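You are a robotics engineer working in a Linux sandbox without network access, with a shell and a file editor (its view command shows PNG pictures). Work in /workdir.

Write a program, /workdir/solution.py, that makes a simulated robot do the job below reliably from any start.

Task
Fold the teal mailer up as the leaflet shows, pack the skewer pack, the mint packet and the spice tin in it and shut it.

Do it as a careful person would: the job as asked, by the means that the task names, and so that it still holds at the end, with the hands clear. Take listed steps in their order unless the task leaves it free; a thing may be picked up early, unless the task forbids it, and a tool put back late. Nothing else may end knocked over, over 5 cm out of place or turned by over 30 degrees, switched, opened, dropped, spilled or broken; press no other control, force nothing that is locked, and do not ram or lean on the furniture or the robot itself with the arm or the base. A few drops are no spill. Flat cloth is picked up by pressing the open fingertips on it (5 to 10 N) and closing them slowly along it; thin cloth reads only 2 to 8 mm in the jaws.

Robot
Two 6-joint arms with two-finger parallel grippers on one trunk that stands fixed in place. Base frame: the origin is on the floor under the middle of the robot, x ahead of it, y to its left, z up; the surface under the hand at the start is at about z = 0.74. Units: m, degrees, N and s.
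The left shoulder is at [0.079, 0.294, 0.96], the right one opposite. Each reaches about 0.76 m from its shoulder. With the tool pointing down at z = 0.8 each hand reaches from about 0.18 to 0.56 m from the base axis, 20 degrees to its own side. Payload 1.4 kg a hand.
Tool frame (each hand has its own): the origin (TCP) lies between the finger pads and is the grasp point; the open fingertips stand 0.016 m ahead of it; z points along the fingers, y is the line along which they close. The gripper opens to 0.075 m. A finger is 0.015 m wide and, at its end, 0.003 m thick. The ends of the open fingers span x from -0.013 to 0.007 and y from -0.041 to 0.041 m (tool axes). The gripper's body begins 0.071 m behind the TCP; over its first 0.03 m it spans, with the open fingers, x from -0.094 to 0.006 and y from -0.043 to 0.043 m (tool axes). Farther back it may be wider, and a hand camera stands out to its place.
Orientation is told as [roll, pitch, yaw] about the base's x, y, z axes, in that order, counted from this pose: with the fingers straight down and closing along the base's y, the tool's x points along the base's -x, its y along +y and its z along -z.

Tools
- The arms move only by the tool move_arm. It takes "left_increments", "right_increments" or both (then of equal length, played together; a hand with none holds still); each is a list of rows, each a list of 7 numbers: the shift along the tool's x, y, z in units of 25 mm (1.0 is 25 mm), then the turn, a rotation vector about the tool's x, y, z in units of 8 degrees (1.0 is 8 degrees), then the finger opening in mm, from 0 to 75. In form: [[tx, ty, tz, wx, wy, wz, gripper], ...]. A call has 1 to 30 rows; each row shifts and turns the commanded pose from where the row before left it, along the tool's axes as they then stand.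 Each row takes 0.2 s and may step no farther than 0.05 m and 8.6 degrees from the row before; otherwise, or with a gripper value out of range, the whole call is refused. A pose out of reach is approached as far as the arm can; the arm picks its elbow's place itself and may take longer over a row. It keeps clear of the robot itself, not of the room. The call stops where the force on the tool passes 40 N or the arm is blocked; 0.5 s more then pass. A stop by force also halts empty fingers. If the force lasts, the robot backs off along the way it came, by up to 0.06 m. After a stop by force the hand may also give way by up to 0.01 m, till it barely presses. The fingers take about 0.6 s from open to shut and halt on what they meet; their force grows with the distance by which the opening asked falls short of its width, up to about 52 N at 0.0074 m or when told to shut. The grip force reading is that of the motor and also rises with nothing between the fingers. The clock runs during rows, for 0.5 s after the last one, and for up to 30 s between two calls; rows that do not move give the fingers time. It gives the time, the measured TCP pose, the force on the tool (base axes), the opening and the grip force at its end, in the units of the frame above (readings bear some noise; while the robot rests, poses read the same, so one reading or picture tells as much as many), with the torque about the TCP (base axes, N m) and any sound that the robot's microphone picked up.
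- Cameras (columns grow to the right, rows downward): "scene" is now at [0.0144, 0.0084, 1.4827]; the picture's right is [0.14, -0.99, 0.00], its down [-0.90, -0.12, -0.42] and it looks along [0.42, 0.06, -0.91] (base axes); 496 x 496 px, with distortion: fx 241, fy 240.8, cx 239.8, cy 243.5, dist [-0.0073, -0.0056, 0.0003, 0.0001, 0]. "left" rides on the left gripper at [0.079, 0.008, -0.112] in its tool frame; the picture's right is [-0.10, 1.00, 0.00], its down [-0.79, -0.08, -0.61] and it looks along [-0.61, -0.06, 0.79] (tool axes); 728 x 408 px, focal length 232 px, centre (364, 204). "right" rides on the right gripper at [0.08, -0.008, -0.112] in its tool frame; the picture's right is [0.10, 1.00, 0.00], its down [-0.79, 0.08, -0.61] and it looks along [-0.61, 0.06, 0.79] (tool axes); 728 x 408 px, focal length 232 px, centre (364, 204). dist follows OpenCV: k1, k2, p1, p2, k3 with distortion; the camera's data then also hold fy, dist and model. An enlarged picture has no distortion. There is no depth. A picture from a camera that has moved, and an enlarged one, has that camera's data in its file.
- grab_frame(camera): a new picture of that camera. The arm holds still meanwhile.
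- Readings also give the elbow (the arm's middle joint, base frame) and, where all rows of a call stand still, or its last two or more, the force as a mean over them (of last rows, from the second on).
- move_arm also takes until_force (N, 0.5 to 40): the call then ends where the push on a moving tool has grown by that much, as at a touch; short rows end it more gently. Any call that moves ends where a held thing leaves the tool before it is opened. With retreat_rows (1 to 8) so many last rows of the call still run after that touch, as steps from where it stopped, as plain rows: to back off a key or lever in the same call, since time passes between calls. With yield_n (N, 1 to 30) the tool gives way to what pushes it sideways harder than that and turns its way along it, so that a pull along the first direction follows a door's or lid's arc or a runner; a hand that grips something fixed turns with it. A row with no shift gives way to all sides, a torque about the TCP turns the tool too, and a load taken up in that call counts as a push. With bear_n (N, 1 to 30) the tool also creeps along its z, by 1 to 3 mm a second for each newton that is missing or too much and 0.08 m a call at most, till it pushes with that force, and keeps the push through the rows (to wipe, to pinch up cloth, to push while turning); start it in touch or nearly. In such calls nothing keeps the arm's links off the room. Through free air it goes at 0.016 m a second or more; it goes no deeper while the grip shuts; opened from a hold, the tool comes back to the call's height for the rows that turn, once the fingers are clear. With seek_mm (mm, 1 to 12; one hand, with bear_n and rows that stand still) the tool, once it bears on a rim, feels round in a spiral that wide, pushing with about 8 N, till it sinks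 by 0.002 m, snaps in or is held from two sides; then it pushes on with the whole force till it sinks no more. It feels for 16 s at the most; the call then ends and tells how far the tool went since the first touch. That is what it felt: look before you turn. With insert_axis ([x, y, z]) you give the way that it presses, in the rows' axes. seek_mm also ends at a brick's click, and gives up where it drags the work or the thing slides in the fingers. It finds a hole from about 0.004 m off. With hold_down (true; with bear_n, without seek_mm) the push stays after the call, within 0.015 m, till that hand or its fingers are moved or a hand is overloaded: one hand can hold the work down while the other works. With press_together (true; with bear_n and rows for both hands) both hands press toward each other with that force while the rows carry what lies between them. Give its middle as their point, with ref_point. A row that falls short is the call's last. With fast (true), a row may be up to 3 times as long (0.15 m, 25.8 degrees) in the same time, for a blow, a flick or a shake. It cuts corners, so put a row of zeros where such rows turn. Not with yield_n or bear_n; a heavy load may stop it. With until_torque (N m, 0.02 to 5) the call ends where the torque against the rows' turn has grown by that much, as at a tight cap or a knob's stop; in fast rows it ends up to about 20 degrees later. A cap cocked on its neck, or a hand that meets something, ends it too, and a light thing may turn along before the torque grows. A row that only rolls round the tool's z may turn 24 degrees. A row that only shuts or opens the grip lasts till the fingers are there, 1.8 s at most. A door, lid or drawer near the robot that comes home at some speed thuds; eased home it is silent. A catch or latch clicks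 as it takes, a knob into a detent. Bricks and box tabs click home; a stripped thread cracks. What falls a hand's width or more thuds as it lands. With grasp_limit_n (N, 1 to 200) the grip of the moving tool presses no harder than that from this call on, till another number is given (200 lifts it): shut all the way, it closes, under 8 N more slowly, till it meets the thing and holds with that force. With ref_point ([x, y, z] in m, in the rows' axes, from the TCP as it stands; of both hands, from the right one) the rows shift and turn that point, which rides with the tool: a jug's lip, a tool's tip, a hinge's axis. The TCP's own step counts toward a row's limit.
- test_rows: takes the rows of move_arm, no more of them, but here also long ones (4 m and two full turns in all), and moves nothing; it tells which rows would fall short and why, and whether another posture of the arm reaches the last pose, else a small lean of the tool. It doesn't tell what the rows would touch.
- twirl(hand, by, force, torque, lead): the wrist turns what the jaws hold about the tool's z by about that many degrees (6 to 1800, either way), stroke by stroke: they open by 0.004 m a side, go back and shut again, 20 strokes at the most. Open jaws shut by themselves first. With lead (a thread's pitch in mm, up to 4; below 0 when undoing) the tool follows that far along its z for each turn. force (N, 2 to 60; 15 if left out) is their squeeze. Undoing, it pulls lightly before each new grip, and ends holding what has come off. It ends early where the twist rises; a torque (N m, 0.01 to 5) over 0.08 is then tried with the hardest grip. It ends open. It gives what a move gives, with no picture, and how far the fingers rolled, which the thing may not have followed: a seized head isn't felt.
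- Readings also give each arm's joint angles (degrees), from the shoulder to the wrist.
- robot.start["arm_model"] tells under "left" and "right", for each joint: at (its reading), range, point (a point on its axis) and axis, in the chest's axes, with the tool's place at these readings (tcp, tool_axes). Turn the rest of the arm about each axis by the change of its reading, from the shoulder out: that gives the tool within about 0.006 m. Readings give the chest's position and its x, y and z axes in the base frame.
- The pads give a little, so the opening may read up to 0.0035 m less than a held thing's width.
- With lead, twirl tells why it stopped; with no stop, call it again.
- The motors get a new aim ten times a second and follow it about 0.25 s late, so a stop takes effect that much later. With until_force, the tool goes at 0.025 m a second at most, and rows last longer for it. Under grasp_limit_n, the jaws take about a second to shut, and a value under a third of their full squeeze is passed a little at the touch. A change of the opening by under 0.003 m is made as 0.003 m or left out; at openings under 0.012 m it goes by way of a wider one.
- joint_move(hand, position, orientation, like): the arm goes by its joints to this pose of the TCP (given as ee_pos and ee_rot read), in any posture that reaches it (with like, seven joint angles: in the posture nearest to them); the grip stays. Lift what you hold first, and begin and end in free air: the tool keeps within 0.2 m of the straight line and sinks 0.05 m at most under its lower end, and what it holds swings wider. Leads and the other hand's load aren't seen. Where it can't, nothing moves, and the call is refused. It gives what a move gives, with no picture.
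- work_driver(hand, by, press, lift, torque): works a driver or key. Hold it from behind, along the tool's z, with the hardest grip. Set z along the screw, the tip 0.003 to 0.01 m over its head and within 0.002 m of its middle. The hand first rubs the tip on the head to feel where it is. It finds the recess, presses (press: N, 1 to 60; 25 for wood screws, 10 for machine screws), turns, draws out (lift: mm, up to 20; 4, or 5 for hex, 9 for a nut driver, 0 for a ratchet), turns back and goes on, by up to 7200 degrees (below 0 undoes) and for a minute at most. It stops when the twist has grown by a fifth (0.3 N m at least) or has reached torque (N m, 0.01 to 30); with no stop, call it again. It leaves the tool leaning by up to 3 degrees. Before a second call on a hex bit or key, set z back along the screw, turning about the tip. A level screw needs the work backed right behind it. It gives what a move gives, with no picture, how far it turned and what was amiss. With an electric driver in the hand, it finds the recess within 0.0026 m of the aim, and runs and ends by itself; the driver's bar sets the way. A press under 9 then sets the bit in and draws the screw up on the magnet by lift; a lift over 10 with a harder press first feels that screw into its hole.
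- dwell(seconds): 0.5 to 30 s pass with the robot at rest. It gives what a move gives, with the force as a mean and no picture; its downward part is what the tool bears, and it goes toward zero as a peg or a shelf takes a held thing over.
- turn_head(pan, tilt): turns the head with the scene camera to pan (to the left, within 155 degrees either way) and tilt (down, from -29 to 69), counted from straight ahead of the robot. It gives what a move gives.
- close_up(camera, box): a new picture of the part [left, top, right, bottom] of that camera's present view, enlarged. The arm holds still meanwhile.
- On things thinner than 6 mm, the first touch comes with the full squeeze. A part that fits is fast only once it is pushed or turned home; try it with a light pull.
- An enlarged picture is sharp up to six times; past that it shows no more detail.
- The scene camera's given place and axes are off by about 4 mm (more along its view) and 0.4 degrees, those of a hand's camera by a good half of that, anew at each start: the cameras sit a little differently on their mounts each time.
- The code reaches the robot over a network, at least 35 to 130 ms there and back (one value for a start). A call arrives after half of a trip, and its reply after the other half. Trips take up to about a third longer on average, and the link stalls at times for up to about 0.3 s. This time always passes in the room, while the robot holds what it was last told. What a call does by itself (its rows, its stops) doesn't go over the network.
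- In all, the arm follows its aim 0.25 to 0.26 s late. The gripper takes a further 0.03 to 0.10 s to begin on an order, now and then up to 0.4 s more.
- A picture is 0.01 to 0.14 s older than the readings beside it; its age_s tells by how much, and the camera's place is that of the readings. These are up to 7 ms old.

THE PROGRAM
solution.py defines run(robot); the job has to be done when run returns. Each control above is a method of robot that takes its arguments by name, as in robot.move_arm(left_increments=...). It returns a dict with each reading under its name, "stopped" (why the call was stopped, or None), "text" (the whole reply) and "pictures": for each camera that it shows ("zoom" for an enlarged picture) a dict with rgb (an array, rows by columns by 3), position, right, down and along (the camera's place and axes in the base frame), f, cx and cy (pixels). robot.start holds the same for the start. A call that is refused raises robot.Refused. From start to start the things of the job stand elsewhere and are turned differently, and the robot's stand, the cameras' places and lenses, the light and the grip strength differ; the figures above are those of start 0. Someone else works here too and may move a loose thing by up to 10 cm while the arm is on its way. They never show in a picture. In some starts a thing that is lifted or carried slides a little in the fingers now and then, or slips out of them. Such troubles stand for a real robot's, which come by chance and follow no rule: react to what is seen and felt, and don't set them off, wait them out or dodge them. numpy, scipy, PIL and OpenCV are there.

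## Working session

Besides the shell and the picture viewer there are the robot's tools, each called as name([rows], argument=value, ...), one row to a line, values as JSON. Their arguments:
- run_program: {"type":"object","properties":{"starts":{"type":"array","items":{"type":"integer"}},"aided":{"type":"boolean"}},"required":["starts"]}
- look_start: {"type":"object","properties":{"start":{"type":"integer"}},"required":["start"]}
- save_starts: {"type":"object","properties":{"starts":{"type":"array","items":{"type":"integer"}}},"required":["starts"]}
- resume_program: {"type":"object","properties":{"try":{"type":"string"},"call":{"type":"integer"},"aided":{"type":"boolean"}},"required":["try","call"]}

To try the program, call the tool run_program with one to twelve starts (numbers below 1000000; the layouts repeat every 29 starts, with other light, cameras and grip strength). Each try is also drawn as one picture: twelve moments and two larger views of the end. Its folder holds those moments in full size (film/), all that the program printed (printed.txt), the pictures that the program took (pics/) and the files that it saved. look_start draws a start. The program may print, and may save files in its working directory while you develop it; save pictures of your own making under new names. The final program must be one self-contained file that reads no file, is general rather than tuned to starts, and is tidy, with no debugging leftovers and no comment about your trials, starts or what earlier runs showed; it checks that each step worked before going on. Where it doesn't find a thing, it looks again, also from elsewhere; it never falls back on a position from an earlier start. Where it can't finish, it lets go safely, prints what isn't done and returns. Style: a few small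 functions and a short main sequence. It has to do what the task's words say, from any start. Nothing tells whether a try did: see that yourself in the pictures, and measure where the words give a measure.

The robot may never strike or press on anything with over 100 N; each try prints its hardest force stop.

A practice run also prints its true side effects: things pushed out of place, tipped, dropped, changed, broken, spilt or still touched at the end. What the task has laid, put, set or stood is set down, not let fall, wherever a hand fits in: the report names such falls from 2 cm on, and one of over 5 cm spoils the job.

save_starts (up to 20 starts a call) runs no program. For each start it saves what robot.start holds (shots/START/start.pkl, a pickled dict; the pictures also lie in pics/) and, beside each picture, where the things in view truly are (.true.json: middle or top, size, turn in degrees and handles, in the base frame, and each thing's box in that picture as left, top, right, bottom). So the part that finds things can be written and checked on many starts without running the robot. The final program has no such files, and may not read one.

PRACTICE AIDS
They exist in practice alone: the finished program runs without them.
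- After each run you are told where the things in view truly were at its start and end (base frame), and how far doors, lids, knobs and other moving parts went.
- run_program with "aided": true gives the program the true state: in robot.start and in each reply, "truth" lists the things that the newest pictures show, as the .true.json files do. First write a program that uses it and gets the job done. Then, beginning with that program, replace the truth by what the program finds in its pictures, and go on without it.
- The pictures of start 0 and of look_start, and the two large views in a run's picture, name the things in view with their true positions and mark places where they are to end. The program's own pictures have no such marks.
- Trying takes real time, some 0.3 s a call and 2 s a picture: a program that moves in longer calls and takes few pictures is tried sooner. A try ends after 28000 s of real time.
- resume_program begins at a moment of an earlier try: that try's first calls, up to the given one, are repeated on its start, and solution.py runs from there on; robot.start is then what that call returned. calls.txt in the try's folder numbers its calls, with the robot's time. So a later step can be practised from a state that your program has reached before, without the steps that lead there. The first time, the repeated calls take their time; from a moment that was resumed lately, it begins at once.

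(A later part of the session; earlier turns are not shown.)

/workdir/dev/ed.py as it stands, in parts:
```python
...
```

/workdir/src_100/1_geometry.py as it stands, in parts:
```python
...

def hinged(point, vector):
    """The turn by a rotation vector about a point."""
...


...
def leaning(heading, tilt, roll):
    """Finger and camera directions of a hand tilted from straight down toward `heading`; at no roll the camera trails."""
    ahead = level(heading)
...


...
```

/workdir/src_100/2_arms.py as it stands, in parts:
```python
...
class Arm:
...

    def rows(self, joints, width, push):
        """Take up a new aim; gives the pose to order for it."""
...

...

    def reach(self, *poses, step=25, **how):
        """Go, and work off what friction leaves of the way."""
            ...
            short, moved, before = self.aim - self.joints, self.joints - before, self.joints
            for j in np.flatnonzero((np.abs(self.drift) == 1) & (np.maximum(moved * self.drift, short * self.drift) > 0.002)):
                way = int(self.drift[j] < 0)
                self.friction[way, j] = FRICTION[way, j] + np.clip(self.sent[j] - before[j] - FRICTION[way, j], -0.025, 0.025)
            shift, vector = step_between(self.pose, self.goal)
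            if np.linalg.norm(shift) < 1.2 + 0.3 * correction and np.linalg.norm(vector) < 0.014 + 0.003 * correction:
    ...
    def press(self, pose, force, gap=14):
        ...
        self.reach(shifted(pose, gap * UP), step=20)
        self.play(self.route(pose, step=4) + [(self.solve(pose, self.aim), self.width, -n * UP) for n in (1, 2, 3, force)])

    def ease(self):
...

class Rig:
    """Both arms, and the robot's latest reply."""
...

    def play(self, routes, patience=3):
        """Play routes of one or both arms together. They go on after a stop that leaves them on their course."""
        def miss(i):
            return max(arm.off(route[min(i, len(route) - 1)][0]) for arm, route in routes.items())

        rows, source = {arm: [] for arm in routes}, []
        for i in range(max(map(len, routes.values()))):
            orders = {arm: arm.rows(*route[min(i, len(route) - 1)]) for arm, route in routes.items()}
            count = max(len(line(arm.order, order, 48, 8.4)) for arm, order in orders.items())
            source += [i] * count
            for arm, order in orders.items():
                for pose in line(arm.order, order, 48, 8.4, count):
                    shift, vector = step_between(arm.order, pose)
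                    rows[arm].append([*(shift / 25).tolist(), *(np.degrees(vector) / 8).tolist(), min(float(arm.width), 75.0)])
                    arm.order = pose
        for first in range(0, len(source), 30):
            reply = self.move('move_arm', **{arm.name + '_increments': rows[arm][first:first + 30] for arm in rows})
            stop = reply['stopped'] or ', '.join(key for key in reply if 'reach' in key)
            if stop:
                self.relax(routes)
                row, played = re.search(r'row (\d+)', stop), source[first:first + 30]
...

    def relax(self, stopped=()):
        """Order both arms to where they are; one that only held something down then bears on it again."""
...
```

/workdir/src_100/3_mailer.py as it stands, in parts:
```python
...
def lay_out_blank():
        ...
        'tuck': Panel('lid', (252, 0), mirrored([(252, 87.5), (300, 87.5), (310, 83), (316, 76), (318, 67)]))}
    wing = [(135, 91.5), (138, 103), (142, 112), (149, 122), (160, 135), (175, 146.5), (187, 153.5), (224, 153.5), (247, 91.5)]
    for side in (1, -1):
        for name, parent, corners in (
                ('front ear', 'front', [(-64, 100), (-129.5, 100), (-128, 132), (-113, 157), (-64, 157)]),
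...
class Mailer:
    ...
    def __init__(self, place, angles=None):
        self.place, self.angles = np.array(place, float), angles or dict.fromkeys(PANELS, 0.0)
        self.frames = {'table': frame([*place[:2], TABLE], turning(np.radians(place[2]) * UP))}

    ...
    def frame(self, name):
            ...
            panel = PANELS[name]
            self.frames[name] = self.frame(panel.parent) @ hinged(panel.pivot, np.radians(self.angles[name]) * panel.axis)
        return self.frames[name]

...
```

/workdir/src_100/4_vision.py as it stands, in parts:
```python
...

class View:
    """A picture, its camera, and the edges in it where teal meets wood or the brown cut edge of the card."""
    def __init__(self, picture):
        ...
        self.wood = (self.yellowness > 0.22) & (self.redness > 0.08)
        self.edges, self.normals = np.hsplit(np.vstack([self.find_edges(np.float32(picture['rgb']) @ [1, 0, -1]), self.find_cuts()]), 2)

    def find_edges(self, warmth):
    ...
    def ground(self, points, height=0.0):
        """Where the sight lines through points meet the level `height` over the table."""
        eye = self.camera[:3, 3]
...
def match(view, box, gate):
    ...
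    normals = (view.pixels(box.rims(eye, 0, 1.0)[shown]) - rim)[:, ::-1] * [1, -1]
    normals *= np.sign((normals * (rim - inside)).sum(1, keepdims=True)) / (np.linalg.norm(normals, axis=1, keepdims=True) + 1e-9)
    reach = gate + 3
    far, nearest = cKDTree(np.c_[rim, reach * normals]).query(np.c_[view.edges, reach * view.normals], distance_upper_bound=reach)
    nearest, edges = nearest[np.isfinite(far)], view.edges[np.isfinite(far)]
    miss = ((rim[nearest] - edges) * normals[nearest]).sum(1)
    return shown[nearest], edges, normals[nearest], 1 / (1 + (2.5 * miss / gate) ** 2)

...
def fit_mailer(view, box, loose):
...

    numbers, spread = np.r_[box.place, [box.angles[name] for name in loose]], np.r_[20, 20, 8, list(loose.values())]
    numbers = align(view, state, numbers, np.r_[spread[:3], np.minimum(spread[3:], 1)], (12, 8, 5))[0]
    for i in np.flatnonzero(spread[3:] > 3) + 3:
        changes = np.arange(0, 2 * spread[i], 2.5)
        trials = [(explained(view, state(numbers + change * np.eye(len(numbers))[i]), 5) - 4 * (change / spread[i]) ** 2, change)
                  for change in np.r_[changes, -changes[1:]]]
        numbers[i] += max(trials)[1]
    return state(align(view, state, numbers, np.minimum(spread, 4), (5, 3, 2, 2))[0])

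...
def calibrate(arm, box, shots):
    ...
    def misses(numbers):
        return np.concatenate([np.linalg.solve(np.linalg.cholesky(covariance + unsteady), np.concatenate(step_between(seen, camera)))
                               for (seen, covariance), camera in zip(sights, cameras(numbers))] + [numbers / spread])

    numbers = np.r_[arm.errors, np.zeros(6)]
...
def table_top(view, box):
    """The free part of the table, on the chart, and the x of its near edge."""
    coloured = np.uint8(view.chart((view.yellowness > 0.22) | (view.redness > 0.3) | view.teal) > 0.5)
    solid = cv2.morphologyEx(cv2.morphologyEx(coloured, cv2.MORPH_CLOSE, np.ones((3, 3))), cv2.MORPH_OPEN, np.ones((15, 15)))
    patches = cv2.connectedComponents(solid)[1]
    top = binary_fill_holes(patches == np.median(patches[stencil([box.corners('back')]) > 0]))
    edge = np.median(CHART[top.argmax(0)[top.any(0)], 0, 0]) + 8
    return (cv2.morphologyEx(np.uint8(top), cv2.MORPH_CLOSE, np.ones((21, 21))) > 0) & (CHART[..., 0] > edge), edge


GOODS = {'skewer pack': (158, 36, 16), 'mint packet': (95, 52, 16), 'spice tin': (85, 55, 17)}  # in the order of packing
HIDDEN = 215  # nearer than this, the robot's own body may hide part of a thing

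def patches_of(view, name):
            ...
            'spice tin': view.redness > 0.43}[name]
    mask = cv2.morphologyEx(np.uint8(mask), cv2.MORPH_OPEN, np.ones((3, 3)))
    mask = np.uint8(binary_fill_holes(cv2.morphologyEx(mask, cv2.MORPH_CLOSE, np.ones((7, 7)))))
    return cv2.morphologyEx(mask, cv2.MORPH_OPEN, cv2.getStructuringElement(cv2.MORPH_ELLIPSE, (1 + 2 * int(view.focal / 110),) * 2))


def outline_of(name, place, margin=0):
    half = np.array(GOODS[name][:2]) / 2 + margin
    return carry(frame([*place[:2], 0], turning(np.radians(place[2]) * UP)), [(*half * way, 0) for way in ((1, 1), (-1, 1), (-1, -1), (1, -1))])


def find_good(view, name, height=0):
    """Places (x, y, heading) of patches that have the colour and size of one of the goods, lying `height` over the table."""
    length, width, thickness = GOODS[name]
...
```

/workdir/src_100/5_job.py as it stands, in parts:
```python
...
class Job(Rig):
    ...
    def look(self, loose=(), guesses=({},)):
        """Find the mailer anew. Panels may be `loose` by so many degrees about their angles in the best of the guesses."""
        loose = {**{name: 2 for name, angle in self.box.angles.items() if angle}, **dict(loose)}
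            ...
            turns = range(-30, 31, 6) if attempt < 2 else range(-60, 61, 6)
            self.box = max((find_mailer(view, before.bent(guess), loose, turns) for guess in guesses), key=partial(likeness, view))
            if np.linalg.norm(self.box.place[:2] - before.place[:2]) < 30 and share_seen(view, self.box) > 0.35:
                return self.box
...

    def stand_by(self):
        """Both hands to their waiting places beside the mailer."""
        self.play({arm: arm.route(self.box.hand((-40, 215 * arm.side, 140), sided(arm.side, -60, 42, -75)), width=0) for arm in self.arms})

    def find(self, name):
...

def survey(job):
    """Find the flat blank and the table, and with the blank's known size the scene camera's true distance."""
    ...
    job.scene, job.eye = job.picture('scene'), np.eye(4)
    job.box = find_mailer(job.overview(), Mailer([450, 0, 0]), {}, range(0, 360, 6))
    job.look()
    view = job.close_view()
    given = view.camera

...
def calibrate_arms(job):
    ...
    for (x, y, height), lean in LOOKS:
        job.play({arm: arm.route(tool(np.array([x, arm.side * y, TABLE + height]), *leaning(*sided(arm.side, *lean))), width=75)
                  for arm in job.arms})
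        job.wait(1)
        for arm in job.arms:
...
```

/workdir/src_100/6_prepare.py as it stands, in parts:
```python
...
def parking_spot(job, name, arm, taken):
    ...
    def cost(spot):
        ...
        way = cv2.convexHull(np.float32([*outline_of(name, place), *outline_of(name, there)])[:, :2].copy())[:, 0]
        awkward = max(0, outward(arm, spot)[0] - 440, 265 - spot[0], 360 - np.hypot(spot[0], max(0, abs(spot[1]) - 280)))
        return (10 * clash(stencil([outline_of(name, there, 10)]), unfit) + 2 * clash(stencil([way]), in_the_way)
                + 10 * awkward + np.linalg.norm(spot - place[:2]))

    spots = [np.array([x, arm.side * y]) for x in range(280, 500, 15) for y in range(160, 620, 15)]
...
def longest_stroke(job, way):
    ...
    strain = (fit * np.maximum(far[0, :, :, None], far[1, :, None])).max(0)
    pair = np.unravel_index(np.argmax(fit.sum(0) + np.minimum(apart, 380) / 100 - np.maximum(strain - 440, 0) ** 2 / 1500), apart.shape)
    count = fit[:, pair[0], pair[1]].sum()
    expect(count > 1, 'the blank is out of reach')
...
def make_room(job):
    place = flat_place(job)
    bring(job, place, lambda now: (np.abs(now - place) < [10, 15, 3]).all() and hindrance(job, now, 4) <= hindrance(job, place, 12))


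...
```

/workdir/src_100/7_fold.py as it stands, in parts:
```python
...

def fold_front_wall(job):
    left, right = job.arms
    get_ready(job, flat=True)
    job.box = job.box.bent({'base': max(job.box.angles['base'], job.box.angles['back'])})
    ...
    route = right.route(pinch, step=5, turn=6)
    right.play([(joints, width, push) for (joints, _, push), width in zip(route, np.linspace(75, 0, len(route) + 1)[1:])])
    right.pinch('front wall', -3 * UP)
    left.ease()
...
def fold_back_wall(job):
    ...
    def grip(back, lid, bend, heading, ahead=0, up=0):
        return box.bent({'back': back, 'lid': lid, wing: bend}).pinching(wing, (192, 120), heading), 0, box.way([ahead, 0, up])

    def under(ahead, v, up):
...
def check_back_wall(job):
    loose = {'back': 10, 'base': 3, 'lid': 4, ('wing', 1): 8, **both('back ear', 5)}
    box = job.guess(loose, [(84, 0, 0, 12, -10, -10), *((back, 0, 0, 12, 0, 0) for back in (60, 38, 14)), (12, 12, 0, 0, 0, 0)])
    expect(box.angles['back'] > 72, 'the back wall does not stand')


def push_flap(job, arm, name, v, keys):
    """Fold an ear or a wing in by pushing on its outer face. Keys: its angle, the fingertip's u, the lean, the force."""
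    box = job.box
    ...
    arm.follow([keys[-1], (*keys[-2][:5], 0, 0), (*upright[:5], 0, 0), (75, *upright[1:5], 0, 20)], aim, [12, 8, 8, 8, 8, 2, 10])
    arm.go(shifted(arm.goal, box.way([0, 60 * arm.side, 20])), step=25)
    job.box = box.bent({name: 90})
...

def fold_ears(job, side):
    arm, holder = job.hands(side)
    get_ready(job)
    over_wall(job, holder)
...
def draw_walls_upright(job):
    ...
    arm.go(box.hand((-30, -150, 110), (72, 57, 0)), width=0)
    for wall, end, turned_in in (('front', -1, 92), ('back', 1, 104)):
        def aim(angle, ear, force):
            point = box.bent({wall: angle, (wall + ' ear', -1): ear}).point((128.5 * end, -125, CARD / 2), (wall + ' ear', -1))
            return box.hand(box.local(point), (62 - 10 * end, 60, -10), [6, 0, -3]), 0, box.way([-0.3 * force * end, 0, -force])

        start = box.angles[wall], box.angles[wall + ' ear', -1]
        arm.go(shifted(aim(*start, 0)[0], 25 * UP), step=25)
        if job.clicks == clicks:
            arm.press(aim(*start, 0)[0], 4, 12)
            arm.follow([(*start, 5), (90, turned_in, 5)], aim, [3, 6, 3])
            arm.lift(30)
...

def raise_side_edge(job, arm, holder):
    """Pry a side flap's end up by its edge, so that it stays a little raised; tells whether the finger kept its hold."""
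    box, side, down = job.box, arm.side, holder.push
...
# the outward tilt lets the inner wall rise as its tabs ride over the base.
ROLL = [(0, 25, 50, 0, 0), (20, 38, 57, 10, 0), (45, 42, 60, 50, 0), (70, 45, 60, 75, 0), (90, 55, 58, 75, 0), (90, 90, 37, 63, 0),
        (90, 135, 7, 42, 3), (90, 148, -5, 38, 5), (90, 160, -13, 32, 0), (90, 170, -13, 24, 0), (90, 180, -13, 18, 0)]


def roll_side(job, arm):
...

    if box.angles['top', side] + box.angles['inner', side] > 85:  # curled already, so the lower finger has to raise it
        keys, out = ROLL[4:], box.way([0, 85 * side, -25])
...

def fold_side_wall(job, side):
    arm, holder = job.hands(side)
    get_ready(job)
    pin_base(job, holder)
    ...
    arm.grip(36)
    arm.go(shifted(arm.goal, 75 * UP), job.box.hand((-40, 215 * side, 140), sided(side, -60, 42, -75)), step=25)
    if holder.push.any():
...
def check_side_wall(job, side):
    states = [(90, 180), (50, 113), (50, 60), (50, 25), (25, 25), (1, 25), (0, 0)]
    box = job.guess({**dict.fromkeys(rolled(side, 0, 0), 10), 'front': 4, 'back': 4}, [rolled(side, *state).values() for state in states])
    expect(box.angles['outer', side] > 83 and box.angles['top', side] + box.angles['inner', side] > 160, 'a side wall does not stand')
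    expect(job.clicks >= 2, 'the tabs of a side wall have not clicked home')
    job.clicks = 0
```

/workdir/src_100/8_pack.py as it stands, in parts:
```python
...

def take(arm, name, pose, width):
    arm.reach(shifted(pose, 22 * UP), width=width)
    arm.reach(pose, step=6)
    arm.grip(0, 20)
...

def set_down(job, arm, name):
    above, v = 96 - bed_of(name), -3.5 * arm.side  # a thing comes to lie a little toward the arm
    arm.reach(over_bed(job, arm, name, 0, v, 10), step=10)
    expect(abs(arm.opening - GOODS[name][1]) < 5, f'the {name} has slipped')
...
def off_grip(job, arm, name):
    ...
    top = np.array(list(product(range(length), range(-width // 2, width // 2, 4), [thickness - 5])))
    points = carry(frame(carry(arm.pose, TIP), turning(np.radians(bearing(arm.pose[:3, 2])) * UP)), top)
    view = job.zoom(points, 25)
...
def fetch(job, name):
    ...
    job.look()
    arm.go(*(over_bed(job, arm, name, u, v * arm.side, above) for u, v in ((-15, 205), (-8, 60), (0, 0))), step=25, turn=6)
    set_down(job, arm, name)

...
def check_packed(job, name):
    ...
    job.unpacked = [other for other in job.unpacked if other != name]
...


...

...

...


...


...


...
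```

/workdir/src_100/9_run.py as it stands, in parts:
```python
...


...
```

```bash
cd /workdir && cat > /tmp/t1.py <<'E'
exec(open('dev/ed.py').read())
sub(G,'''"""Finger and camera directions of a hand tilted from straight down toward `heading`; at no roll the camera trails."""''',
      '''"""Finger and camera directions of a hand tilted toward `heading`; at no roll the camera trails."""''')
sub(A,'''            for j in np.flatnonzero((np.abs(self.drift) == 1) & (np.maximum(moved * self.drift, short * self.drift) > 0.002)):
                way = int(self.drift[j] < 0)
                self.friction[way, j] = FRICTION[way, j] + np.clip(self.sent[j] - before[j] - FRICTION[way, j], -0.025, 0.025)
''','''            self.learn_friction(np.maximum(moved * self.drift, short * self.drift) > 0.002)
''')
sub(A,'''    def reach(self, *poses, step=25, **how):''','''    def learn_friction(self, driven):
        """A joint that was driven one way has come to rest just its friction short of the order."""
        for j in np.flatnonzero(driven & (np.abs(self.drift) == 1)):
            way, lag = int(self.drift[j] < 0), self.sent[j] - self.joints[j]
            self.friction[way, j] = FRICTION[way, j] + np.clip(lag - FRICTION[way, j], -0.025, 0.025)

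    def reach(self, *poses, step=25, **how):''')
sub(A,'''        self.play(self.route(pose, step=4) + [(self.solve(pose, self.aim), self.width, -n * UP) for n in (1, 2, 3, force)])
''','''        joints = self.solve(pose, self.aim)
        self.play(self.route(pose, step=4) + [(joints, self.width, -n * UP) for n in (1, 2, 3, force)])
''')
between(A,'''    def play(self, routes, patience=3):''','''    def relax(''','''    def play(self, routes, patience=3):
        """Play routes of one or both arms together. They go on after a stop that leaves them on their course."""
        def miss(i):
            return max(arm.off(route[min(i, len(route) - 1)][0]) for arm, route in routes.items())

        rows, source = increments(routes)
        for first in range(0, len(source), 30):
            reply = self.move('move_arm', **{arm.name + '_increments': rows[arm][first:first + 30] for arm in rows})
            stop = reply['stopped'] or ', '.join(key for key in reply if 'reach' in key)
            if stop:
                self.relax(routes)
                row, played = re.search(r'row (\\d+)', stop), source[first:first + 30]
                done = played[min(int(row[1]), len(played)) - 1] if row else min(played[::-1], key=miss)
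                rest = {arm: route[done:] or route[-1:] for arm, route in routes.items()}
                jolted = re.search('force|reach', stop) and miss(done) < 25
                expect(patience and (jolted or 'left the tool' in stop), f'the arm stopped: {stop}')
                self.play(rest, patience - 1)
                return

''')
sub(A,'''class Rig:''','''def increments(routes):
    """Each arm's rows for move_arm, and for each row the point of the routes that it leads to."""
    rows, source = {arm: [] for arm in routes}, []
    for i in range(max(map(len, routes.values()))):
        orders = {arm: arm.take_aim(*route[min(i, len(route) - 1)]) for arm, route in routes.items()}
        count = max(len(line(arm.order, order, 48, 8.4)) for arm, order in orders.items())
        source += [i] * count
        for arm, order in orders.items():
            for pose in line(arm.order, order, 48, 8.4, count):
                shift, vector = step_between(arm.order, pose)
                rows[arm].append(np.r_[shift / 25, np.degrees(vector) / 8, min(arm.width, 75)].tolist())
                arm.order = pose
    return rows, source


class Rig:''')
sub(A,"    def rows(self, joints, width, push):","    def take_aim(self, joints, width, push):")
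sub(M,'''    wing = [(135, 91.5), (138, 103), (142, 112), (149, 122), (160, 135), (175, 146.5), (187, 153.5), (224, 153.5), (247, 91.5)]
''','''    wing = [(135, 91.5), (138, 103), (142, 112), (149, 122), (160, 135), (175, 146.5), (187, 153.5), (224, 153.5),
            (247, 91.5)]
''')
sub(M,'''            self.frames[name] = self.frame(panel.parent) @ hinged(panel.pivot, np.radians(self.angles[name]) * panel.axis)
''','''            fold = hinged(panel.pivot, np.radians(self.angles[name]) * panel.axis)
            self.frames[name] = self.frame(panel.parent) @ fold
''')
sub(V,'''        self.edges, self.normals = np.hsplit(np.vstack([self.find_edges(np.float32(picture['rgb']) @ [1, 0, -1]), self.find_cuts()]), 2)
''','''        warmth = np.float32(picture['rgb']) @ [1, 0, -1]
        self.edges, self.normals = np.hsplit(np.vstack([self.find_edges(warmth), self.find_cuts()]), 2)
''')
sub(V,'''    normals *= np.sign((normals * (rim - inside)).sum(1, keepdims=True)) / (np.linalg.norm(normals, axis=1, keepdims=True) + 1e-9)
    reach = gate + 3
    far, nearest = cKDTree(np.c_[rim, reach * normals]).query(np.c_[view.edges, reach * view.normals], distance_upper_bound=reach)
''','''    normals *= np.sign((normals * (rim - inside)).sum(1, keepdims=True))
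    normals /= np.linalg.norm(normals, axis=1, keepdims=True) + 1e-9
    reach = gate + 3
    tree = cKDTree(np.c_[rim, reach * normals])
    far, nearest = tree.query(np.c_[view.edges, reach * view.normals], distance_upper_bound=reach)
''')
sub(V,'''    numbers, spread = np.r_[box.place, [box.angles[name] for name in loose]], np.r_[20, 20, 8, list(loose.values())]
''','''    def merit(i, change):
        return explained(view, state(numbers + change * np.eye(len(numbers))[i]), 5) - 4 * (change / spread[i]) ** 2

    numbers, spread = np.r_[box.place, [box.angles[name] for name in loose]], np.r_[20, 20, 8, list(loose.values())]
''')
sub(V,'''        trials = [(explained(view, state(numbers + change * np.eye(len(numbers))[i]), 5) - 4 * (change / spread[i]) ** 2, change)
                  for change in np.r_[changes, -changes[1:]]]
        numbers[i] += max(trials)[1]
''','''        numbers[i] += max(np.r_[changes, -changes[1:]], key=partial(merit, i))
''')
sub(V,'''        return np.concatenate([np.linalg.solve(np.linalg.cholesky(covariance + unsteady), np.concatenate(step_between(seen, camera)))
                               for (seen, covariance), camera in zip(sights, cameras(numbers))] + [numbers / spread])
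''','''        steps = [np.linalg.solve(np.linalg.cholesky(covariance + unsteady), np.concatenate(step_between(seen, camera)))
                 for (seen, covariance), camera in zip(sights, cameras(numbers))]
        return np.concatenate([*steps, numbers / spread])
''')
sub(V,'''    solid = cv2.morphologyEx(cv2.morphologyEx(coloured, cv2.MORPH_CLOSE, np.ones((3, 3))), cv2.MORPH_OPEN, np.ones((15, 15)))
    patches = cv2.connectedComponents(solid)[1]
''','''    patches = cv2.connectedComponents(opened(closed(coloured, 3), np.ones((15, 15))))[1]
''')
sub(V,"coloured = np.uint8(view.chart((view.yellowness > 0.22) | (view.redness > 0.3) | view.teal) > 0.5)","coloured = view.chart((view.yellowness > 0.22) | (view.redness > 0.3) | view.teal) > 0.5")
sub(V,'''    return (cv2.morphologyEx(np.uint8(top), cv2.MORPH_CLOSE, np.ones((21, 21))) > 0) & (CHART[..., 0] > edge), edge
''','''    return (closed(top, 21) > 0) & (CHART[..., 0] > edge), edge
''')
sub(V,'''class View:''','''def opened(mask, brush):
    return cv2.morphologyEx(np.uint8(mask), cv2.MORPH_OPEN, brush)


def closed(mask, size):
    return cv2.morphologyEx(np.uint8(mask), cv2.MORPH_CLOSE, np.ones((size, size)))


class View:''')
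sub(V,'''GOODS = {'skewer pack': (158, 36, 16), 'mint packet': (95, 52, 16), 'spice tin': (85, 55, 17)}  # in the order of packing
''','''GOODS = {'skewer pack': (158, 36, 16), 'mint packet': (95, 52, 16), 'spice tin': (85, 55, 17)}  # in packing order
''')
sub(V,'''    mask = cv2.morphologyEx(np.uint8(mask), cv2.MORPH_OPEN, np.ones((3, 3)))
    mask = np.uint8(binary_fill_holes(cv2.morphologyEx(mask, cv2.MORPH_CLOSE, np.ones((7, 7)))))
    return cv2.morphologyEx(mask, cv2.MORPH_OPEN, cv2.getStructuringElement(cv2.MORPH_ELLIPSE, (1 + 2 * int(view.focal / 110),) * 2))
''','''    disc = cv2.getStructuringElement(cv2.MORPH_ELLIPSE, (1 + 2 * int(view.focal / 110),) * 2)
    return opened(binary_fill_holes(closed(opened(mask, np.ones((3, 3))), 7)), disc)
''')
sub(V,'''    return carry(frame([*place[:2], 0], turning(np.radians(place[2]) * UP)), [(*half * way, 0) for way in ((1, 1), (-1, 1), (-1, -1), (1, -1))])
''','''    return carry(standing([*place[:2], 0], place[2]), [(*half * way, 0) for way in ((1, 1), (-1, 1), (-1, -1), (1, -1))])
''')
sub(G,'''def hinged(point, vector):''','''def upright(origin, heading):
    return frame(origin, turning(np.radians(heading) * UP))


def hinged(point, vector):''')
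sub(V,"carry(standing([*place[:2], 0], place[2])","carry(upright([*place[:2], 0], place[2])")
sub(M,"frame([*place[:2], TABLE], turning(np.radians(place[2]) * UP))","upright([*place[:2], TABLE], place[2])")
sub(K,"carry(frame(carry(arm.pose, TIP), turning(np.radians(bearing(arm.pose[:3, 2])) * UP)), top)","carry(upright(carry(arm.pose, TIP), bearing(arm.pose[:3, 2])), top)")
sub(V,'''"""Places (x, y, heading) of patches that have the colour and size of one of the goods, lying `height` over the table."""''',
      '''"""Places (x, y, heading) of patches with the colour and size of one of the goods, `height` over the table."""''')
sub(J,'''"""Find the mailer anew. Panels may be `loose` by so many degrees about their angles in the best of the guesses."""''',
      '''"""Find the mailer anew. Panels may be `loose` by so many degrees about the best of the guessed angles."""''')
sub(J,'''            self.box = max((find_mailer(view, before.bent(guess), loose, turns) for guess in guesses), key=partial(likeness, view))
''','''            fits = [find_mailer(view, before.bent(guess), loose, turns) for guess in guesses]
            self.box = max(fits, key=partial(likeness, view))
''')
sub(J,'''        self.play({arm: arm.route(self.box.hand((-40, 215 * arm.side, 140), sided(arm.side, -60, 42, -75)), width=0) for arm in self.arms})
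''','''        self.play({arm: arm.route(self.waiting_pose(arm), width=0) for arm in self.arms})
''')
sub(J,'''    def stand_by(self):
        """Both hands to their waiting places beside the mailer."""
''','''    def waiting_pose(self, arm):
        return self.box.hand((-40, 215 * arm.side, 140), sided(arm.side, -60, 42, -75))

    def stand_by(self):
        """Both hands to their waiting poses beside the mailer."""
''')
sub(F,"job.box.hand((-40, 215 * side, 140), sided(side, -60, 42, -75))","job.waiting_pose(arm)")
sub(J,'''        job.play({arm: arm.route(tool(np.array([x, arm.side * y, TABLE + height]), *leaning(*sided(arm.side, *lean))), width=75)
                  for arm in job.arms})
''','''        poses = [tool(np.array([x, side * y, TABLE + height]), *leaning(*sided(side, *lean))) for side in (1, -1)]
        job.play({arm: arm.route(pose, width=75) for arm, pose in zip(job.arms, poses)})
''')
sub(P,'''        return (10 * clash(stencil([outline_of(name, there, 10)]), unfit) + 2 * clash(stencil([way]), in_the_way)
                + 10 * awkward + np.linalg.norm(spot - place[:2]))
''','''        return (10 * clash(stencil([outline_of(name, there, 10)]), unfit) + 2 * clash(stencil([way]), in_the_way)
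                + 10 * awkward + np.linalg.norm(spot - place[:2]))
''')
sub(P,'''        awkward = max(0, outward(arm, spot)[0] - 440, 265 - spot[0], 360 - np.hypot(spot[0], max(0, abs(spot[1]) - 280)))
''','''        cramped = max(265 - spot[0], 360 - np.hypot(spot[0], max(0, abs(spot[1]) - 280)))
        awkward = max(0, outward(arm, spot)[0] - 440, cramped)
''')
sub(P,'''    pair = np.unravel_index(np.argmax(fit.sum(0) + np.minimum(apart, 380) / 100 - np.maximum(strain - 440, 0) ** 2 / 1500), apart.shape)
''','''    merit = fit.sum(0) + np.minimum(apart, 380) / 100 - np.maximum(strain - 440, 0) ** 2 / 1500
    pair = np.unravel_index(np.argmax(merit), merit.shape)
''')
sub(P,'''    place = flat_place(job)
    bring(job, place, lambda now: (np.abs(now - place) < [10, 15, 3]).all() and hindrance(job, now, 4) <= hindrance(job, place, 12))
''','''    """Bring the flat blank to where it can be folded, with the goods out of the way."""
    def good_enough(now):
        return (np.abs(now - place) < [10, 15, 3]).all() and hindrance(job, now, 4) <= hindrance(job, place, 12)

    place = flat_place(job)
    bring(job, place, good_enough)
''')
sub(F,'''    right.play([(joints, width, push) for (joints, _, push), width in zip(route, np.linspace(75, 0, len(route) + 1)[1:])])
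''','''    widths = np.linspace(75, 0, len(route) + 1)[1:]
    right.play([(joints, width, push) for (joints, _, push), width in zip(route, widths)])
''')
sub(F,'''        return box.bent({'back': back, 'lid': lid, wing: bend}).pinching(wing, (192, 120), heading), 0, box.way([ahead, 0, up])
''','''        pose = box.bent({'back': back, 'lid': lid, wing: bend}).pinching(wing, (192, 120), heading)
        return pose, 0, box.way([ahead, 0, up])
''')
sub(F,'''    box = job.guess(loose, [(84, 0, 0, 12, -10, -10), *((back, 0, 0, 12, 0, 0) for back in (60, 38, 14)), (12, 12, 0, 0, 0, 0)])
    expect(box.angles['back'] > 72, 'the back wall does not stand')
''','''    states = [(84, 0, 0, 12, -10, -10), *((back, 0, 0, 12, 0, 0) for back in (60, 38, 14)), (12, 12, 0, 0, 0, 0)]
    expect(job.guess(loose, states).angles['back'] > 72, 'the back wall does not stand')
''')
between(F,'''    """Fold an ear or a wing in by pushing''','''    arm.go(shifted(arm.goal, box.way([0, 60 * arm.side, 20])), step=25)''','''    """Fold an ear or a wing in by a push on its outer face. Keys: its angle, the fingertip's u, the lean, the force."""
    box = job.box

    def aim(angle, u, heading, tilt, roll, force, gap, out=0):
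        lean = sided(arm.side, heading, tilt, roll)
        pose = box.bent({name: angle}).behind(name, (u, arm.side * (v + out)), lean, gap)
        return pose, 0, force * box.bent({name: angle - 12}).way(UP, name)

    square = next(key for key in keys if key[0] == 90)
    forth = [(*keys[0][:5], 0, 24), *((*key, 0) for key in keys)]
    back = [forth[-1], (*keys[-2][:5], 0, 0), (*square[:5], 0, 0), (75, *square[1:5], 0, 20)]
    arm.go(shifted(aim(*forth[0], 45)[0], 25 * UP), width=0)
    arm.reach(aim(*forth[0])[0])
    arm.follow(forth, aim, [8, 5, 6, 6, 6, 2, 8], burst=6)
    arm.insist()
    job.wait(6)
    arm.follow(back, aim, [12, 8, 8, 8, 8, 2, 10])
''')
between(F,'''    for wall, end, turned_in in''','''        arm.go(shifted(aim(*start, 0)[0], 25 * UP), step=25)''','''    for wall, end, turned_in in (('front', -1, 92), ('back', 1, 104)):
        ear = wall + ' ear', -1

        def aim(wall_angle, ear_angle, force):
            point = box.bent({wall: wall_angle, ear: ear_angle}).point((128.5 * end, -125, CARD / 2), ear)
            pose = box.hand(box.local(point), (62 - 10 * end, 60, -10), [6, 0, -3])
            return pose, 0, box.way([-0.3 * force * end, 0, -force])

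        start = box.angles[wall], box.angles[ear]
''')
sub(F,'''"""Pry a side flap's end up by its edge, so that it stays a little raised; tells whether the finger kept its hold."""''',
      '''"""Pry a side flap's end up by its edge, so that it stays a little raised; tells if the finger kept its hold."""''')
sub(F,'''ROLL = [(0, 25, 50, 0, 0), (20, 38, 57, 10, 0), (45, 42, 60, 50, 0), (70, 45, 60, 75, 0), (90, 55, 58, 75, 0), (90, 90, 37, 63, 0),
        (90, 135, 7, 42, 3), (90, 148, -5, 38, 5), (90, 160, -13, 32, 0), (90, 170, -13, 24, 0), (90, 180, -13, 18, 0)]
''','''ROLL = [(0, 25, 50, 0, 0), (20, 38, 57, 10, 0), (45, 42, 60, 50, 0), (70, 45, 60, 75, 0), (90, 55, 58, 75, 0),
        (90, 90, 37, 63, 0), (90, 135, 7, 42, 3), (90, 148, -5, 38, 5), (90, 160, -13, 32, 0), (90, 170, -13, 24, 0),
        (90, 180, -13, 18, 0)]
''')
sub(F,'''    box = job.guess({**dict.fromkeys(rolled(side, 0, 0), 10), 'front': 4, 'back': 4}, [rolled(side, *state).values() for state in states])
    expect(box.angles['outer', side] > 83 and box.angles['top', side] + box.angles['inner', side] > 160, 'a side wall does not stand')
''','''    loose = {**dict.fromkeys(rolled(side, 0, 0), 10), 'front': 4, 'back': 4}
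    box = job.look(loose, [rolled(side, *state) for state in states])
    expect(box.angles['outer', side] > 83 and curl(box, side) > 160, 'a side wall does not stand')
''')
sub(F,"    if box.angles['top', side] + box.angles['inner', side] > 85:  # curled already","    if curl(box, side) > 85:  # curled already")
sub(F,'''def raise_side_edge(''','''def curl(box, side):
    return box.angles['top', side] + box.angles['inner', side]


def raise_side_edge(''')
sub(K,'''    arm.go(*(over_bed(job, arm, name, u, v * arm.side, above) for u, v in ((-15, 205), (-8, 60), (0, 0))), step=25, turn=6)
''','''    way = [over_bed(job, arm, name, u, v * arm.side, above) for u, v in ((-15, 205), (-8, 60), (0, 0))]
    arm.go(*way, step=25, turn=6)
''')
sub(K,'''    expect(abs(spot[0]) < 12 and abs(spot[1]) < min(85 - GOODS[name][0] / 2, 20), f'the {name} does not lie in the middle')
''','''    leeway = 12, min(85 - GOODS[name][0] / 2, 20)  # the lid's wings have to pass its ends
    expect((np.abs(spot[:2]) < leeway).all(), f'the {name} does not lie in the middle')
''')
sub(K,'''WING = [(-10, 188, -80, 62, -90, 0), (15, 188, -77, 61, -92, 3), (90, 188, -68, 60, -100, 4), (130, 188, -55, 58, -110, 3)]
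''','''WING = [(-10, 188, -80, 62, -90, 0), (15, 188, -77, 61, -92, 3), (90, 188, -68, 60, -100, 4),
        (130, 188, -55, 58, -110, 3)]
''')
sub(K,'''    job.box = max((fit for fit in [box, *fits] if (np.abs(fit.place - box.place) < [26, 14, 6]).all()), key=partial(explained, view))
''','''    likely = [fit for fit in fits if (np.abs(fit.place - box.place) < [26, 14, 6]).all()]
    job.box = max([box, *likely], key=partial(explained, view))
''')
sub(K,'''"""Squeeze the lid and its tuck flap to a wedge between the fingers, and bring it over to pass behind the front wall."""''',
      '''"""Squeeze the lid and its tuck flap to a wedge between the fingers, and lead it in behind the front wall."""''')
sub(K,'''"""Once the tuck flap is in, one finger presses the lid home, and the other is turned and opened clear of the front wall."""''',
      '''"""Once the tuck flap is in, one finger presses the lid home while the other opens clear of the front wall."""''')
sub(K,'''    return max((box.bent({'lid': angle}) for angle in range(92)), key=lambda box: (np.isfinite(box.first_hit(eye, points)) == teal).sum())
''','''    trials = [box.bent({'lid': angle}) for angle in range(92)]
    return max(trials, key=lambda trial: (np.isfinite(trial.first_hit(eye, points)) == teal).sum())
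''')
sub(R,'''    return [(what.format(word), partial(act, side=side), partial(check, side=side)) for word, side in (('left', 1), ('right', -1))]
''','''    return [(what.format(word), partial(act, side=side), partial(check, side=side))
            for word, side in (('left', 1), ('right', -1))]
''')
E
python3 /tmp/t1.py; awk 'length>120{print FILENAME":"FNR": "$0}' src/*.py; grep -n "upright" src/*.py; grep -n "\.rows(" -r dev/*.py | head; sed -n 1,200p dev/mock2.py
```

```text
src/8_pack.py:150:     expect(job.guess({'tuck': 14, 'lid': 4}, [(70,), (40,), (10,)]).angles['tuck'] > 58, 'the tuck flap has not stayed bent')
src/1_geometry.py:69:def upright(origin, heading):
src/3_mailer.py:77:        self.frames = {'table': upright([*place[:2], TABLE], place[2])}
src/4_vision.py:241:    return carry(upright([*place[:2], 0], place[2]), [(*half * way, 0) for way in ((1, 1), (-1, 1), (-1, -1), (1, -1))])
src/7_fold.py:126:    upright, over = (86, 0, 16, -102, -2, -9), (158, -14, 0, -100, 0, -10)
src/7_fold.py:135:    left.follow([first, *(key for key in rising if key[0] > start + 10), upright], grip, [4, 4, 4, 4, 2, 3], burst=15)
src/7_fold.py:138:    left.follow([upright, (110, 0, 12, -104, -4, -10), (135, -8, 4, -104, -3, -10), over], grip, 4, burst=4, gain=0.4)
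src/7_fold.py:201:def draw_walls_upright(job):
src/7_fold.py:224:    draw_walls_upright(job)
src/7_fold.py:332:            draw_walls_upright(job)
src/8_pack.py:53:    points = carry(upright(carry(arm.pose, TIP), bearing(arm.pose[:3, 2])), top)
dev/p2.py:9:    a.rows(q,30,F); print(ang,np.degrees(q),np.degrees(a.sent),carry(a.truly(a.sent,a.errors),TIP)-carry(a.goal,TIP), 'tilt',np.degrees(np.arcsin(a.goal[0,2])).round(1))
"""dry run of solution.py on an ideal robot: python3 dev/mock2.py [start]"""
import sys, json, pickle, numpy as np, os
os.chdir('/tmp')
MOCK = True
exec(compile(open('/tmp/mock_solution.py').read(), 'solution.py', 'exec'))
n = int(sys.argv[1]) if len(sys.argv) > 1 else 0
exec(open('/workdir/dev/geo2.py').read())
_play = Rig.play; worst = {}; TRACE = {}; BENT = [None]; LOW = []
def where():
    f = sys._getframe(2)
    while f.f_code.co_name in ('go', 'reach', 'play', 'route', '<listcomp>', '<lambda>', '<dictcomp>', 'insist', 'follow', 'press', 'lift', 'ease', 'let_go', 'pinch', 'solve', 'logged', 'together'): f = f.f_back
    return f'{f.f_code.co_name}:{f.f_lineno}<{f.f_back.f_code.co_name}:{f.f_back.f_lineno}'
def _check(g, state, box, key):
    P = {a: arm_pts(a, q, w) for a, (q, w, f) in state.items()}
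    C = {a: arm_pts(a, q + a.forward(q)[1][:3].T @ f / STIFFNESS + np.where(a.drift > 0, FRICTION[0], -FRICTION[1]) * a.drift, w) for a, (q, w, f) in state.items()}
    def note(kind, d, lim, what):
        if d < lim and d < worst.get((key, kind), (9e9,))[0]: worst[key, kind] = (d, what)
    for a, (q, w, f) in state.items(): note('ELBOW', 175 - np.degrees(q[2]), 19, a.name)
    d, a, b = gap(*P.values()); note('arms', d, 20, f'{a}-{b}')
    d, a, b = gap(*C.values()); note('ARMS CMD', d, 12, f'{a}-{b}')
    note('FOREARM CMD', forearm(*C.values()), 45, '')
    for a, parts in C.items():
        X = np.vstack([v for k, v in parts.items() if k != 'l1']); note('TRUNK CMD', np.maximum(np.hypot(X[:, 0], np.maximum(abs(X[:, 1]) - 280, 0)) - 160, X[:, 2] - 920).min(), 22, a.name)
    for a, parts in P.items():
        for k, X in parts.items():
            if box is not None: LOW.append((key, box.local(X[X[:, 2] < TABLE + 24])))
            if k == 'finger': X = X.reshape(2, len(FINGER), 3)[:, FINGER[:, 2] < -25].reshape(-1, 3)
            if k != 'l1': note('table', X[:, 2].min() - 740, 8, a.name + ' ' + k)
            if box is not None and k != 'l1':
                for nme, panel in PANELS.items():
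                    Y = seen_from(box.frame(nme), X); Y = Y[abs(Y[:, 2] - 1.5) < 5]
                    if len(Y) and panel.covers(Y).any(): note(f'hit {nme}', abs(Y[panel.covers(Y), 2] - 1.5).min(), 5, a.name + ' ' + k + f' {box.angles[nme]:.0f}' + (str(box.local(X).min(0).round())+str(box.local(X).max(0).round())+str(round(box.angles['back'])) if os.environ.get('DBG') else ''))
def play(g, routes):
    n = max(map(len, routes.values())); key = where()
    for i in sorted({*range(0, n, 2), n - 1}):
        st = {a: routes[a][min(i, len(routes[a]) - 1)] if a in routes else a.stay()[0] for a in g.arms}
        box = globals().get('TRUE', [None])[0]
        for q, _, _ in st.values():
            if q.tobytes() in TRACE and box is not None: box = TRUE[0] = box.bent(TRACE[q.tobytes()])
        os.environ.get('FAST') or _check(g, st, box, key)
    return _play(g, routes)
Rig.play = play
_solve = Arm.solve; _bent = Mailer.bent
def bent(box, angles): BENT[0] = angles; return _bent(box, angles)
Mailer.bent = bent
def solve(a, T, q, *k, **kw):
    try: q = _solve(a, T, q, *k, **kw)
    except Trouble:
        if not (k or kw): print('UNREACHABLE', where(), a.name, T[:3, 3].round(), T[:3, 2].round(2), np.degrees(q).round())
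        raise
    if sys._getframe(1).f_code.co_name == 'follow' and BENT[0]: TRACE[q.tobytes()] = BENT[0]
    BENT[0] = None
    turned = np.degrees(np.linalg.norm(step_between(a.forward(q)[0], T)[1])); key = (where(), 'leaned')
    if turned > 3 and turned > worst.get(key, (0,))[0] and not (k or kw): worst[key] = (turned, a.name + str(np.degrees(q).round()))
    return q
Arm.solve = solve
class Robot:
    Refused = RuntimeError
    def __init__(s):
        s.start = pickle.load(open(f'/workdir/shots/{n}/start.pkl', 'rb')); T = {}
        for c in ('scene', 'left', 'right'):
            for t in json.load(open(f'/workdir/shots/{n}/pics/000_{c}.true.json'))['things']: T[t['name']] = t
        s.things = T; s.r = dict(s.start); s.t = 0; s.rig = Rig(s)
        s.q = {a: a.joints for a in s.rig.arms}; s.qc = dict(s.q); s.cmd = {a: a.order for a in s.rig.arms}
    def move_arm(s, **kw):
        for a in s.rig.arms:
            h = a.name
            for r in kw.get(h + '_increments', []):
                assert np.linalg.norm(r[:3]) <= 2 and np.linalg.norm(r[3:6]) <= 8.6 / 8 and 0 <= r[6] <= 75, r
                s.cmd[a] = s.cmd[a] @ nudge(np.r_[np.array(r[:3]) * 25, np.radians(np.array(r[3:6]) * 8)])
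                lim = a.limits.copy(); a.limits = lim + np.radians([[-3],[3]])
                try: s.qc[a] = _solve(a, s.cmd[a], s.qc[a], 2)
                except Trouble: print('MOCK short', h, s.cmd[a][:3, 3])
                a.limits = lim
                s.q[a] = np.clip(s.q[a], s.qc[a] - FRICTION[0], s.qc[a] - FRICTION[1]); s.r[h + '_width'] = max(r[6], 2.5) / 1000
            F = a.forward(s.q[a])[0]; s.r[h + '_ee_pos'] = list(F[:3, 3] / 1000); s.r[h + '_ee_rot'] = list(Rotation.from_matrix(F[:3, :3] * [-1, 1, -1]).as_euler('xyz', degrees=True))
            s.r[h + '_joint angles'] = list(np.insert(np.degrees(s.q[a]), 2, 0))
        s.t += 0.6 + 0.2 * max(len(kw.get(h + '_increments', [])) for h in ('left', 'right')); s.r['time_s'] = round(s.t, 1); s.r['heard'] = os.environ.get('SOUND','click, click')
        return dict(s.r)
    def dwell(s, seconds): s.t += seconds; return dict(s.r)
    def joint_move(s, **kw): return dict(s.r)
    def turn_head(s, **kw): return dict(s.r)
    def grab_frame(s, camera): return {'pictures': {camera: s.start['pictures'][camera]}}
    def close_up(s, camera, box): return {'pictures': {'zoom': s.start['pictures'][camera]}}
if os.path.exists('log.txt'): os.remove('log.txt')
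r = Robot()
if os.path.exists('/workdir/dev/mockhooks.py') and 'Job' in globals(): exec(open('/workdir/dev/mockhooks.py').read())
try: run(r)
finally:
    G = {}
    for (k, kind), (d, what) in worst.items():
        if kind.startswith('hit') and os.environ.get('NOHIT'): continue
        if kind.startswith('hit') and 'finger' in what and not os.environ.get('ALL') and not k.startswith(('stand_', 'over_wall', 'unpin', 'check_')): continue
        G.setdefault((k.split(':')[0], kind, what.split('[')[0] if kind == 'leaned' else ' '.join(what.split()[:2])), []).append((d, k.split(':')[1].split('<')[0] + ('<' + k.split('<')[1] if k.split(':')[0] in ('pin', 'push_flap') else ''), what))
    for (f, kind, w), L in G.items(): print(f, kind, round((max if kind == 'leaned' else min)(L)[0]), L[0][2], 'at', ','.join(sorted({l[1] for l in L})))
    pickle.dump(LOW, open('/tmp/low.pkl', 'wb'))
print('mock ok', round(r.t), 's')
```

```bash
cd /workdir && cat > /tmp/t2.py <<'E'
exec(open('dev/ed.py').read())
sub(G,"def upright(origin, heading):","def placed(origin, heading):")
sub(M,"upright([*place[:2], TABLE], place[2])","placed([*place[:2], TABLE], place[2])")
sub(V,'''    return carry(upright([*place[:2], 0], place[2]), [(*half * way, 0) for way in ((1, 1), (-1, 1), (-1, -1), (1, -1))])
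''','''    corners = [(*half * way, 0) for way in ((1, 1), (-1, 1), (-1, -1), (1, -1))]
    return carry(placed([*place[:2], 0], place[2]), corners)
''')
sub(K,"carry(upright(carry","carry(placed(carry")
sub(K,'''    expect(job.guess({'tuck': 14, 'lid': 4}, [(70,), (40,), (10,)]).angles['tuck'] > 58, 'the tuck flap has not stayed bent')
''','''    box = job.guess({'tuck': 14, 'lid': 4}, [(70,), (40,), (10,)])
    expect(box.angles['tuck'] > 58, 'the tuck flap has not stayed bent')
''')
between(J,"def survey(job):","    view = job.close_view()\n    given",'''def find_blank(job):
    """Turn the head until the flat blank is in sight."""
    for pan in (0, 25, -25):
        job.call('turn_head', pan=pan, tilt=61)
        job.stand_back()
        job.scene, job.eye = job.picture('scene'), np.eye(4)
        job.box = find_mailer(job.overview(), Mailer(HOME), {}, range(0, 360, 6))
        with suppress(Trouble):
            return job.look()
    raise Trouble('the blank is not to be found')


def survey(job):
    """Find the flat blank and the table, and with the blank's known size the scene camera's true distance."""
    find_blank(job)
''')
sub(J,"Mailer(HOME), {}, range(0, 360, 6))","Mailer([450, 0, 0]), {}, range(0, 360, 6))")
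sub(R,'''    try:
        action(job)
        return True
    except Trouble as trouble:
''','''    """Do an action; where it fails, or a picture gives nothing to reckon with, say why and take the hands away."""
    try:
        action(job)
        return True
    except (Trouble, ValueError, cv2.error) as trouble:
''')
# docstrings for the steps
sub(F,"def fold_front_wall(job):\n",'def fold_front_wall(job):\n    """Raise the front edge, pinch the front wall and bend it over."""\n')
sub(F,"def fold_ears(job, side):\n",'def fold_ears(job, side):\n    """Push both ears of one side in, while the other hand pins the base."""\n')
sub(F,"def fold_side_wall(job, side):\n",'def fold_side_wall(job, side):\n    """Raise a side flap, roll it over the ears and lock its tabs in the base, which the other hand pins."""\n')
sub(K,"def fold_tuck(job):\n",'def fold_tuck(job):\n    """Pinch the tuck flap and bend it over, while the other hand holds the mailer down."""\n')
sub(K,"def take(arm, name, pose, width):\n",'def take(arm, name, pose, width):\n    """Come down on one of the goods and grip it lightly."""\n')
sub(K,"def set_down(job, arm, name):\n",'def set_down(job, arm, name):\n    """Lower a carried thing onto its bed in the mailer, let go and take the hand out."""\n')
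sub(V,'''"""Where the sight lines through points meet''','''"""Where the sight lines through points meet''')
E
python3 /tmp/t2.py; awk 'length>120{print FILENAME":"FNR": "$0}' src/*.py; cat dev/mockhooks.py | head -60
```

```text
TRUE=[None]; ONLY=os.environ.get('ONLY'); FROM=os.environ.get('FROM'); PLACE=os.environ.get('PLACE'); STROKES=[]
def _survey(job):
    T=r.things; m=T['teal mailer']; job.box=TRUE[0]=Mailer([1000*m['centre'][0],1000*m['centre'][1],wrapped(m['yaw']+90)])
    job.goods={k:np.array([1000*T[k]['centre'][0],1000*T[k]['centre'][1],T[k]['yaw']+(90 if k!='x' else 0)]) for k in GOODS}
    v=View(r.start['pictures']['scene']); w=np.uint8(v.chart(v.wood)>.5); w=cv2.morphologyEx(w,cv2.MORPH_OPEN,np.ones((15,15)))
    k,L,st,_=cv2.connectedComponentsWithStats(w); keep=[i for i in range(1,k) if st[i,4]>500 and st[i,0]<330]; P=CHART[np.isin(L,keep)]
    lo,hi=P.min(0),P.max(0); lo[1]=min(lo[1],hi[1]-1190); job.edge=lo[0]+8; job.table=((CHART>=lo)&(CHART<=hi)).all(-1)&(CHART[...,0]>job.edge)
    x=pickle.load(open('/workdir/dev/leaflets.pkl','rb'))[n][0]
    job.table&=stencil([carry(frame([10*x[0],10*x[1],0],turning(np.radians(x[2])*UP)),[(-97,-210,0),(-97,210,0),(400,210,0),(400,-210,0)])])==0
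    job.stand_back(); globals()['JOB']=job
def _look(job,loose=(),guesses=({},)):
    if END[0] is not None: job.box=END[0]; END[0]=None
    job.box=job.box.bent(guesses[0])
    TRUE[0]=job.box; return job.box
END=[None]; _ls=longest_stroke
def longest_stroke(job,way):
    t=_ls(job,way); END[0]=way[len(t[job.left])-1]; return t
INBOX={}
def lies_in_box(job,name):
    INBOX[name]=INBOX.get(name,-1)+1
    return [None,np.zeros(3),np.array([3,9.,85 if 'sk' in name else 95]),np.zeros(3)][INBOX[name]]
def _find(job,name): return job.goods[name]
Job.look=_look; Job.find=_find; Job.picture=lambda job,c:None
_slide=slide
def slide(job,tracks):
    _slide(job,tracks); P=list(tracks.values())
    if len(P)==1:
        k=min(job.goods,key=lambda k:np.linalg.norm(job.goods[k][:2]-P[0][0,:2])); job.goods[k]=job.goods[k]+[*(P[0][-1]-P[0][0])[:2],0]; STROKES.append(f'{k[:4]}>{job.goods[k][:2].round()}')
    else: os.environ.get('V') and print([t[[0,-1],:2].round().tolist() for t in P]); STROKES.append(f's{len(P[0])}/{np.linalg.norm(P[0][0]-P[1][0]):.0f}/{max(outward(a,t)[0].max() for a,t in tracks.items()):.0f}')
_way=way_to
def way_to(job,place):
    w=_way(job,place); c=clash(footprint(*w[1:]),obstacles(job))
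    if c: STROKES.append(f'CLASH{c}')
    return w
calibrate=lambda *a:None
_grip=Arm.grip
def grip(a,width,limit=200):
    _grip(a,width,limit)
    if limit<200: HELD[0]=GOODS.get(sys._getframe(1).f_locals.get('name'),(0,0))[1]
    else: HELD[0]=0
Arm.grip=grip; HELD=[0]; Arm.opening=property(lambda a:max(HELD[0],1000*a.rig.reply[a.name+'_width']))
def _jump(job):
    job.box=TRUE[0]=Mailer(eval(PLACE)); job.goods={'skewer pack':np.array([330,-430,0.]),'mint packet':np.array([330,480,20.]),'spice tin':np.array([430,480,100.])}
    if os.environ.get('STATE'): job.box=TRUE[0]=job.box.bent({'front':84,'back':85,**both('front ear',float(os.environ.get('EAR',90))),**both('back ear',float(os.environ.get('EAR',90))),('wing',1):12}); job.stand_by()
def _report(job): print(n,'edge',round(job.edge),'at',job.box.place.round(),*STROKES)
STEPS[0]=('survey',_survey,None)
if PLACE: STEPS[1:3]=[('jump',_jump,None)]
if ONLY: STEPS[1:]=[STEPS[2]]
STEPS.insert(2 if ONLY or PLACE else 3,('report',_report,None))
def carry_out(job,step,check):
    for _ in range(int(os.environ.get('TRIES',1))):
        try: step(job); check and check(job); return True
        except Trouble as t: print('TROUBLE',t)
    return False

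if os.environ.get('STEPS'): STEPS[3:]=[STEPS[i] for i in eval(os.environ['STEPS'])]
_rse=raise_side_edge
def raise_side_edge(*a): _rse(*a); return True

class _V:
```

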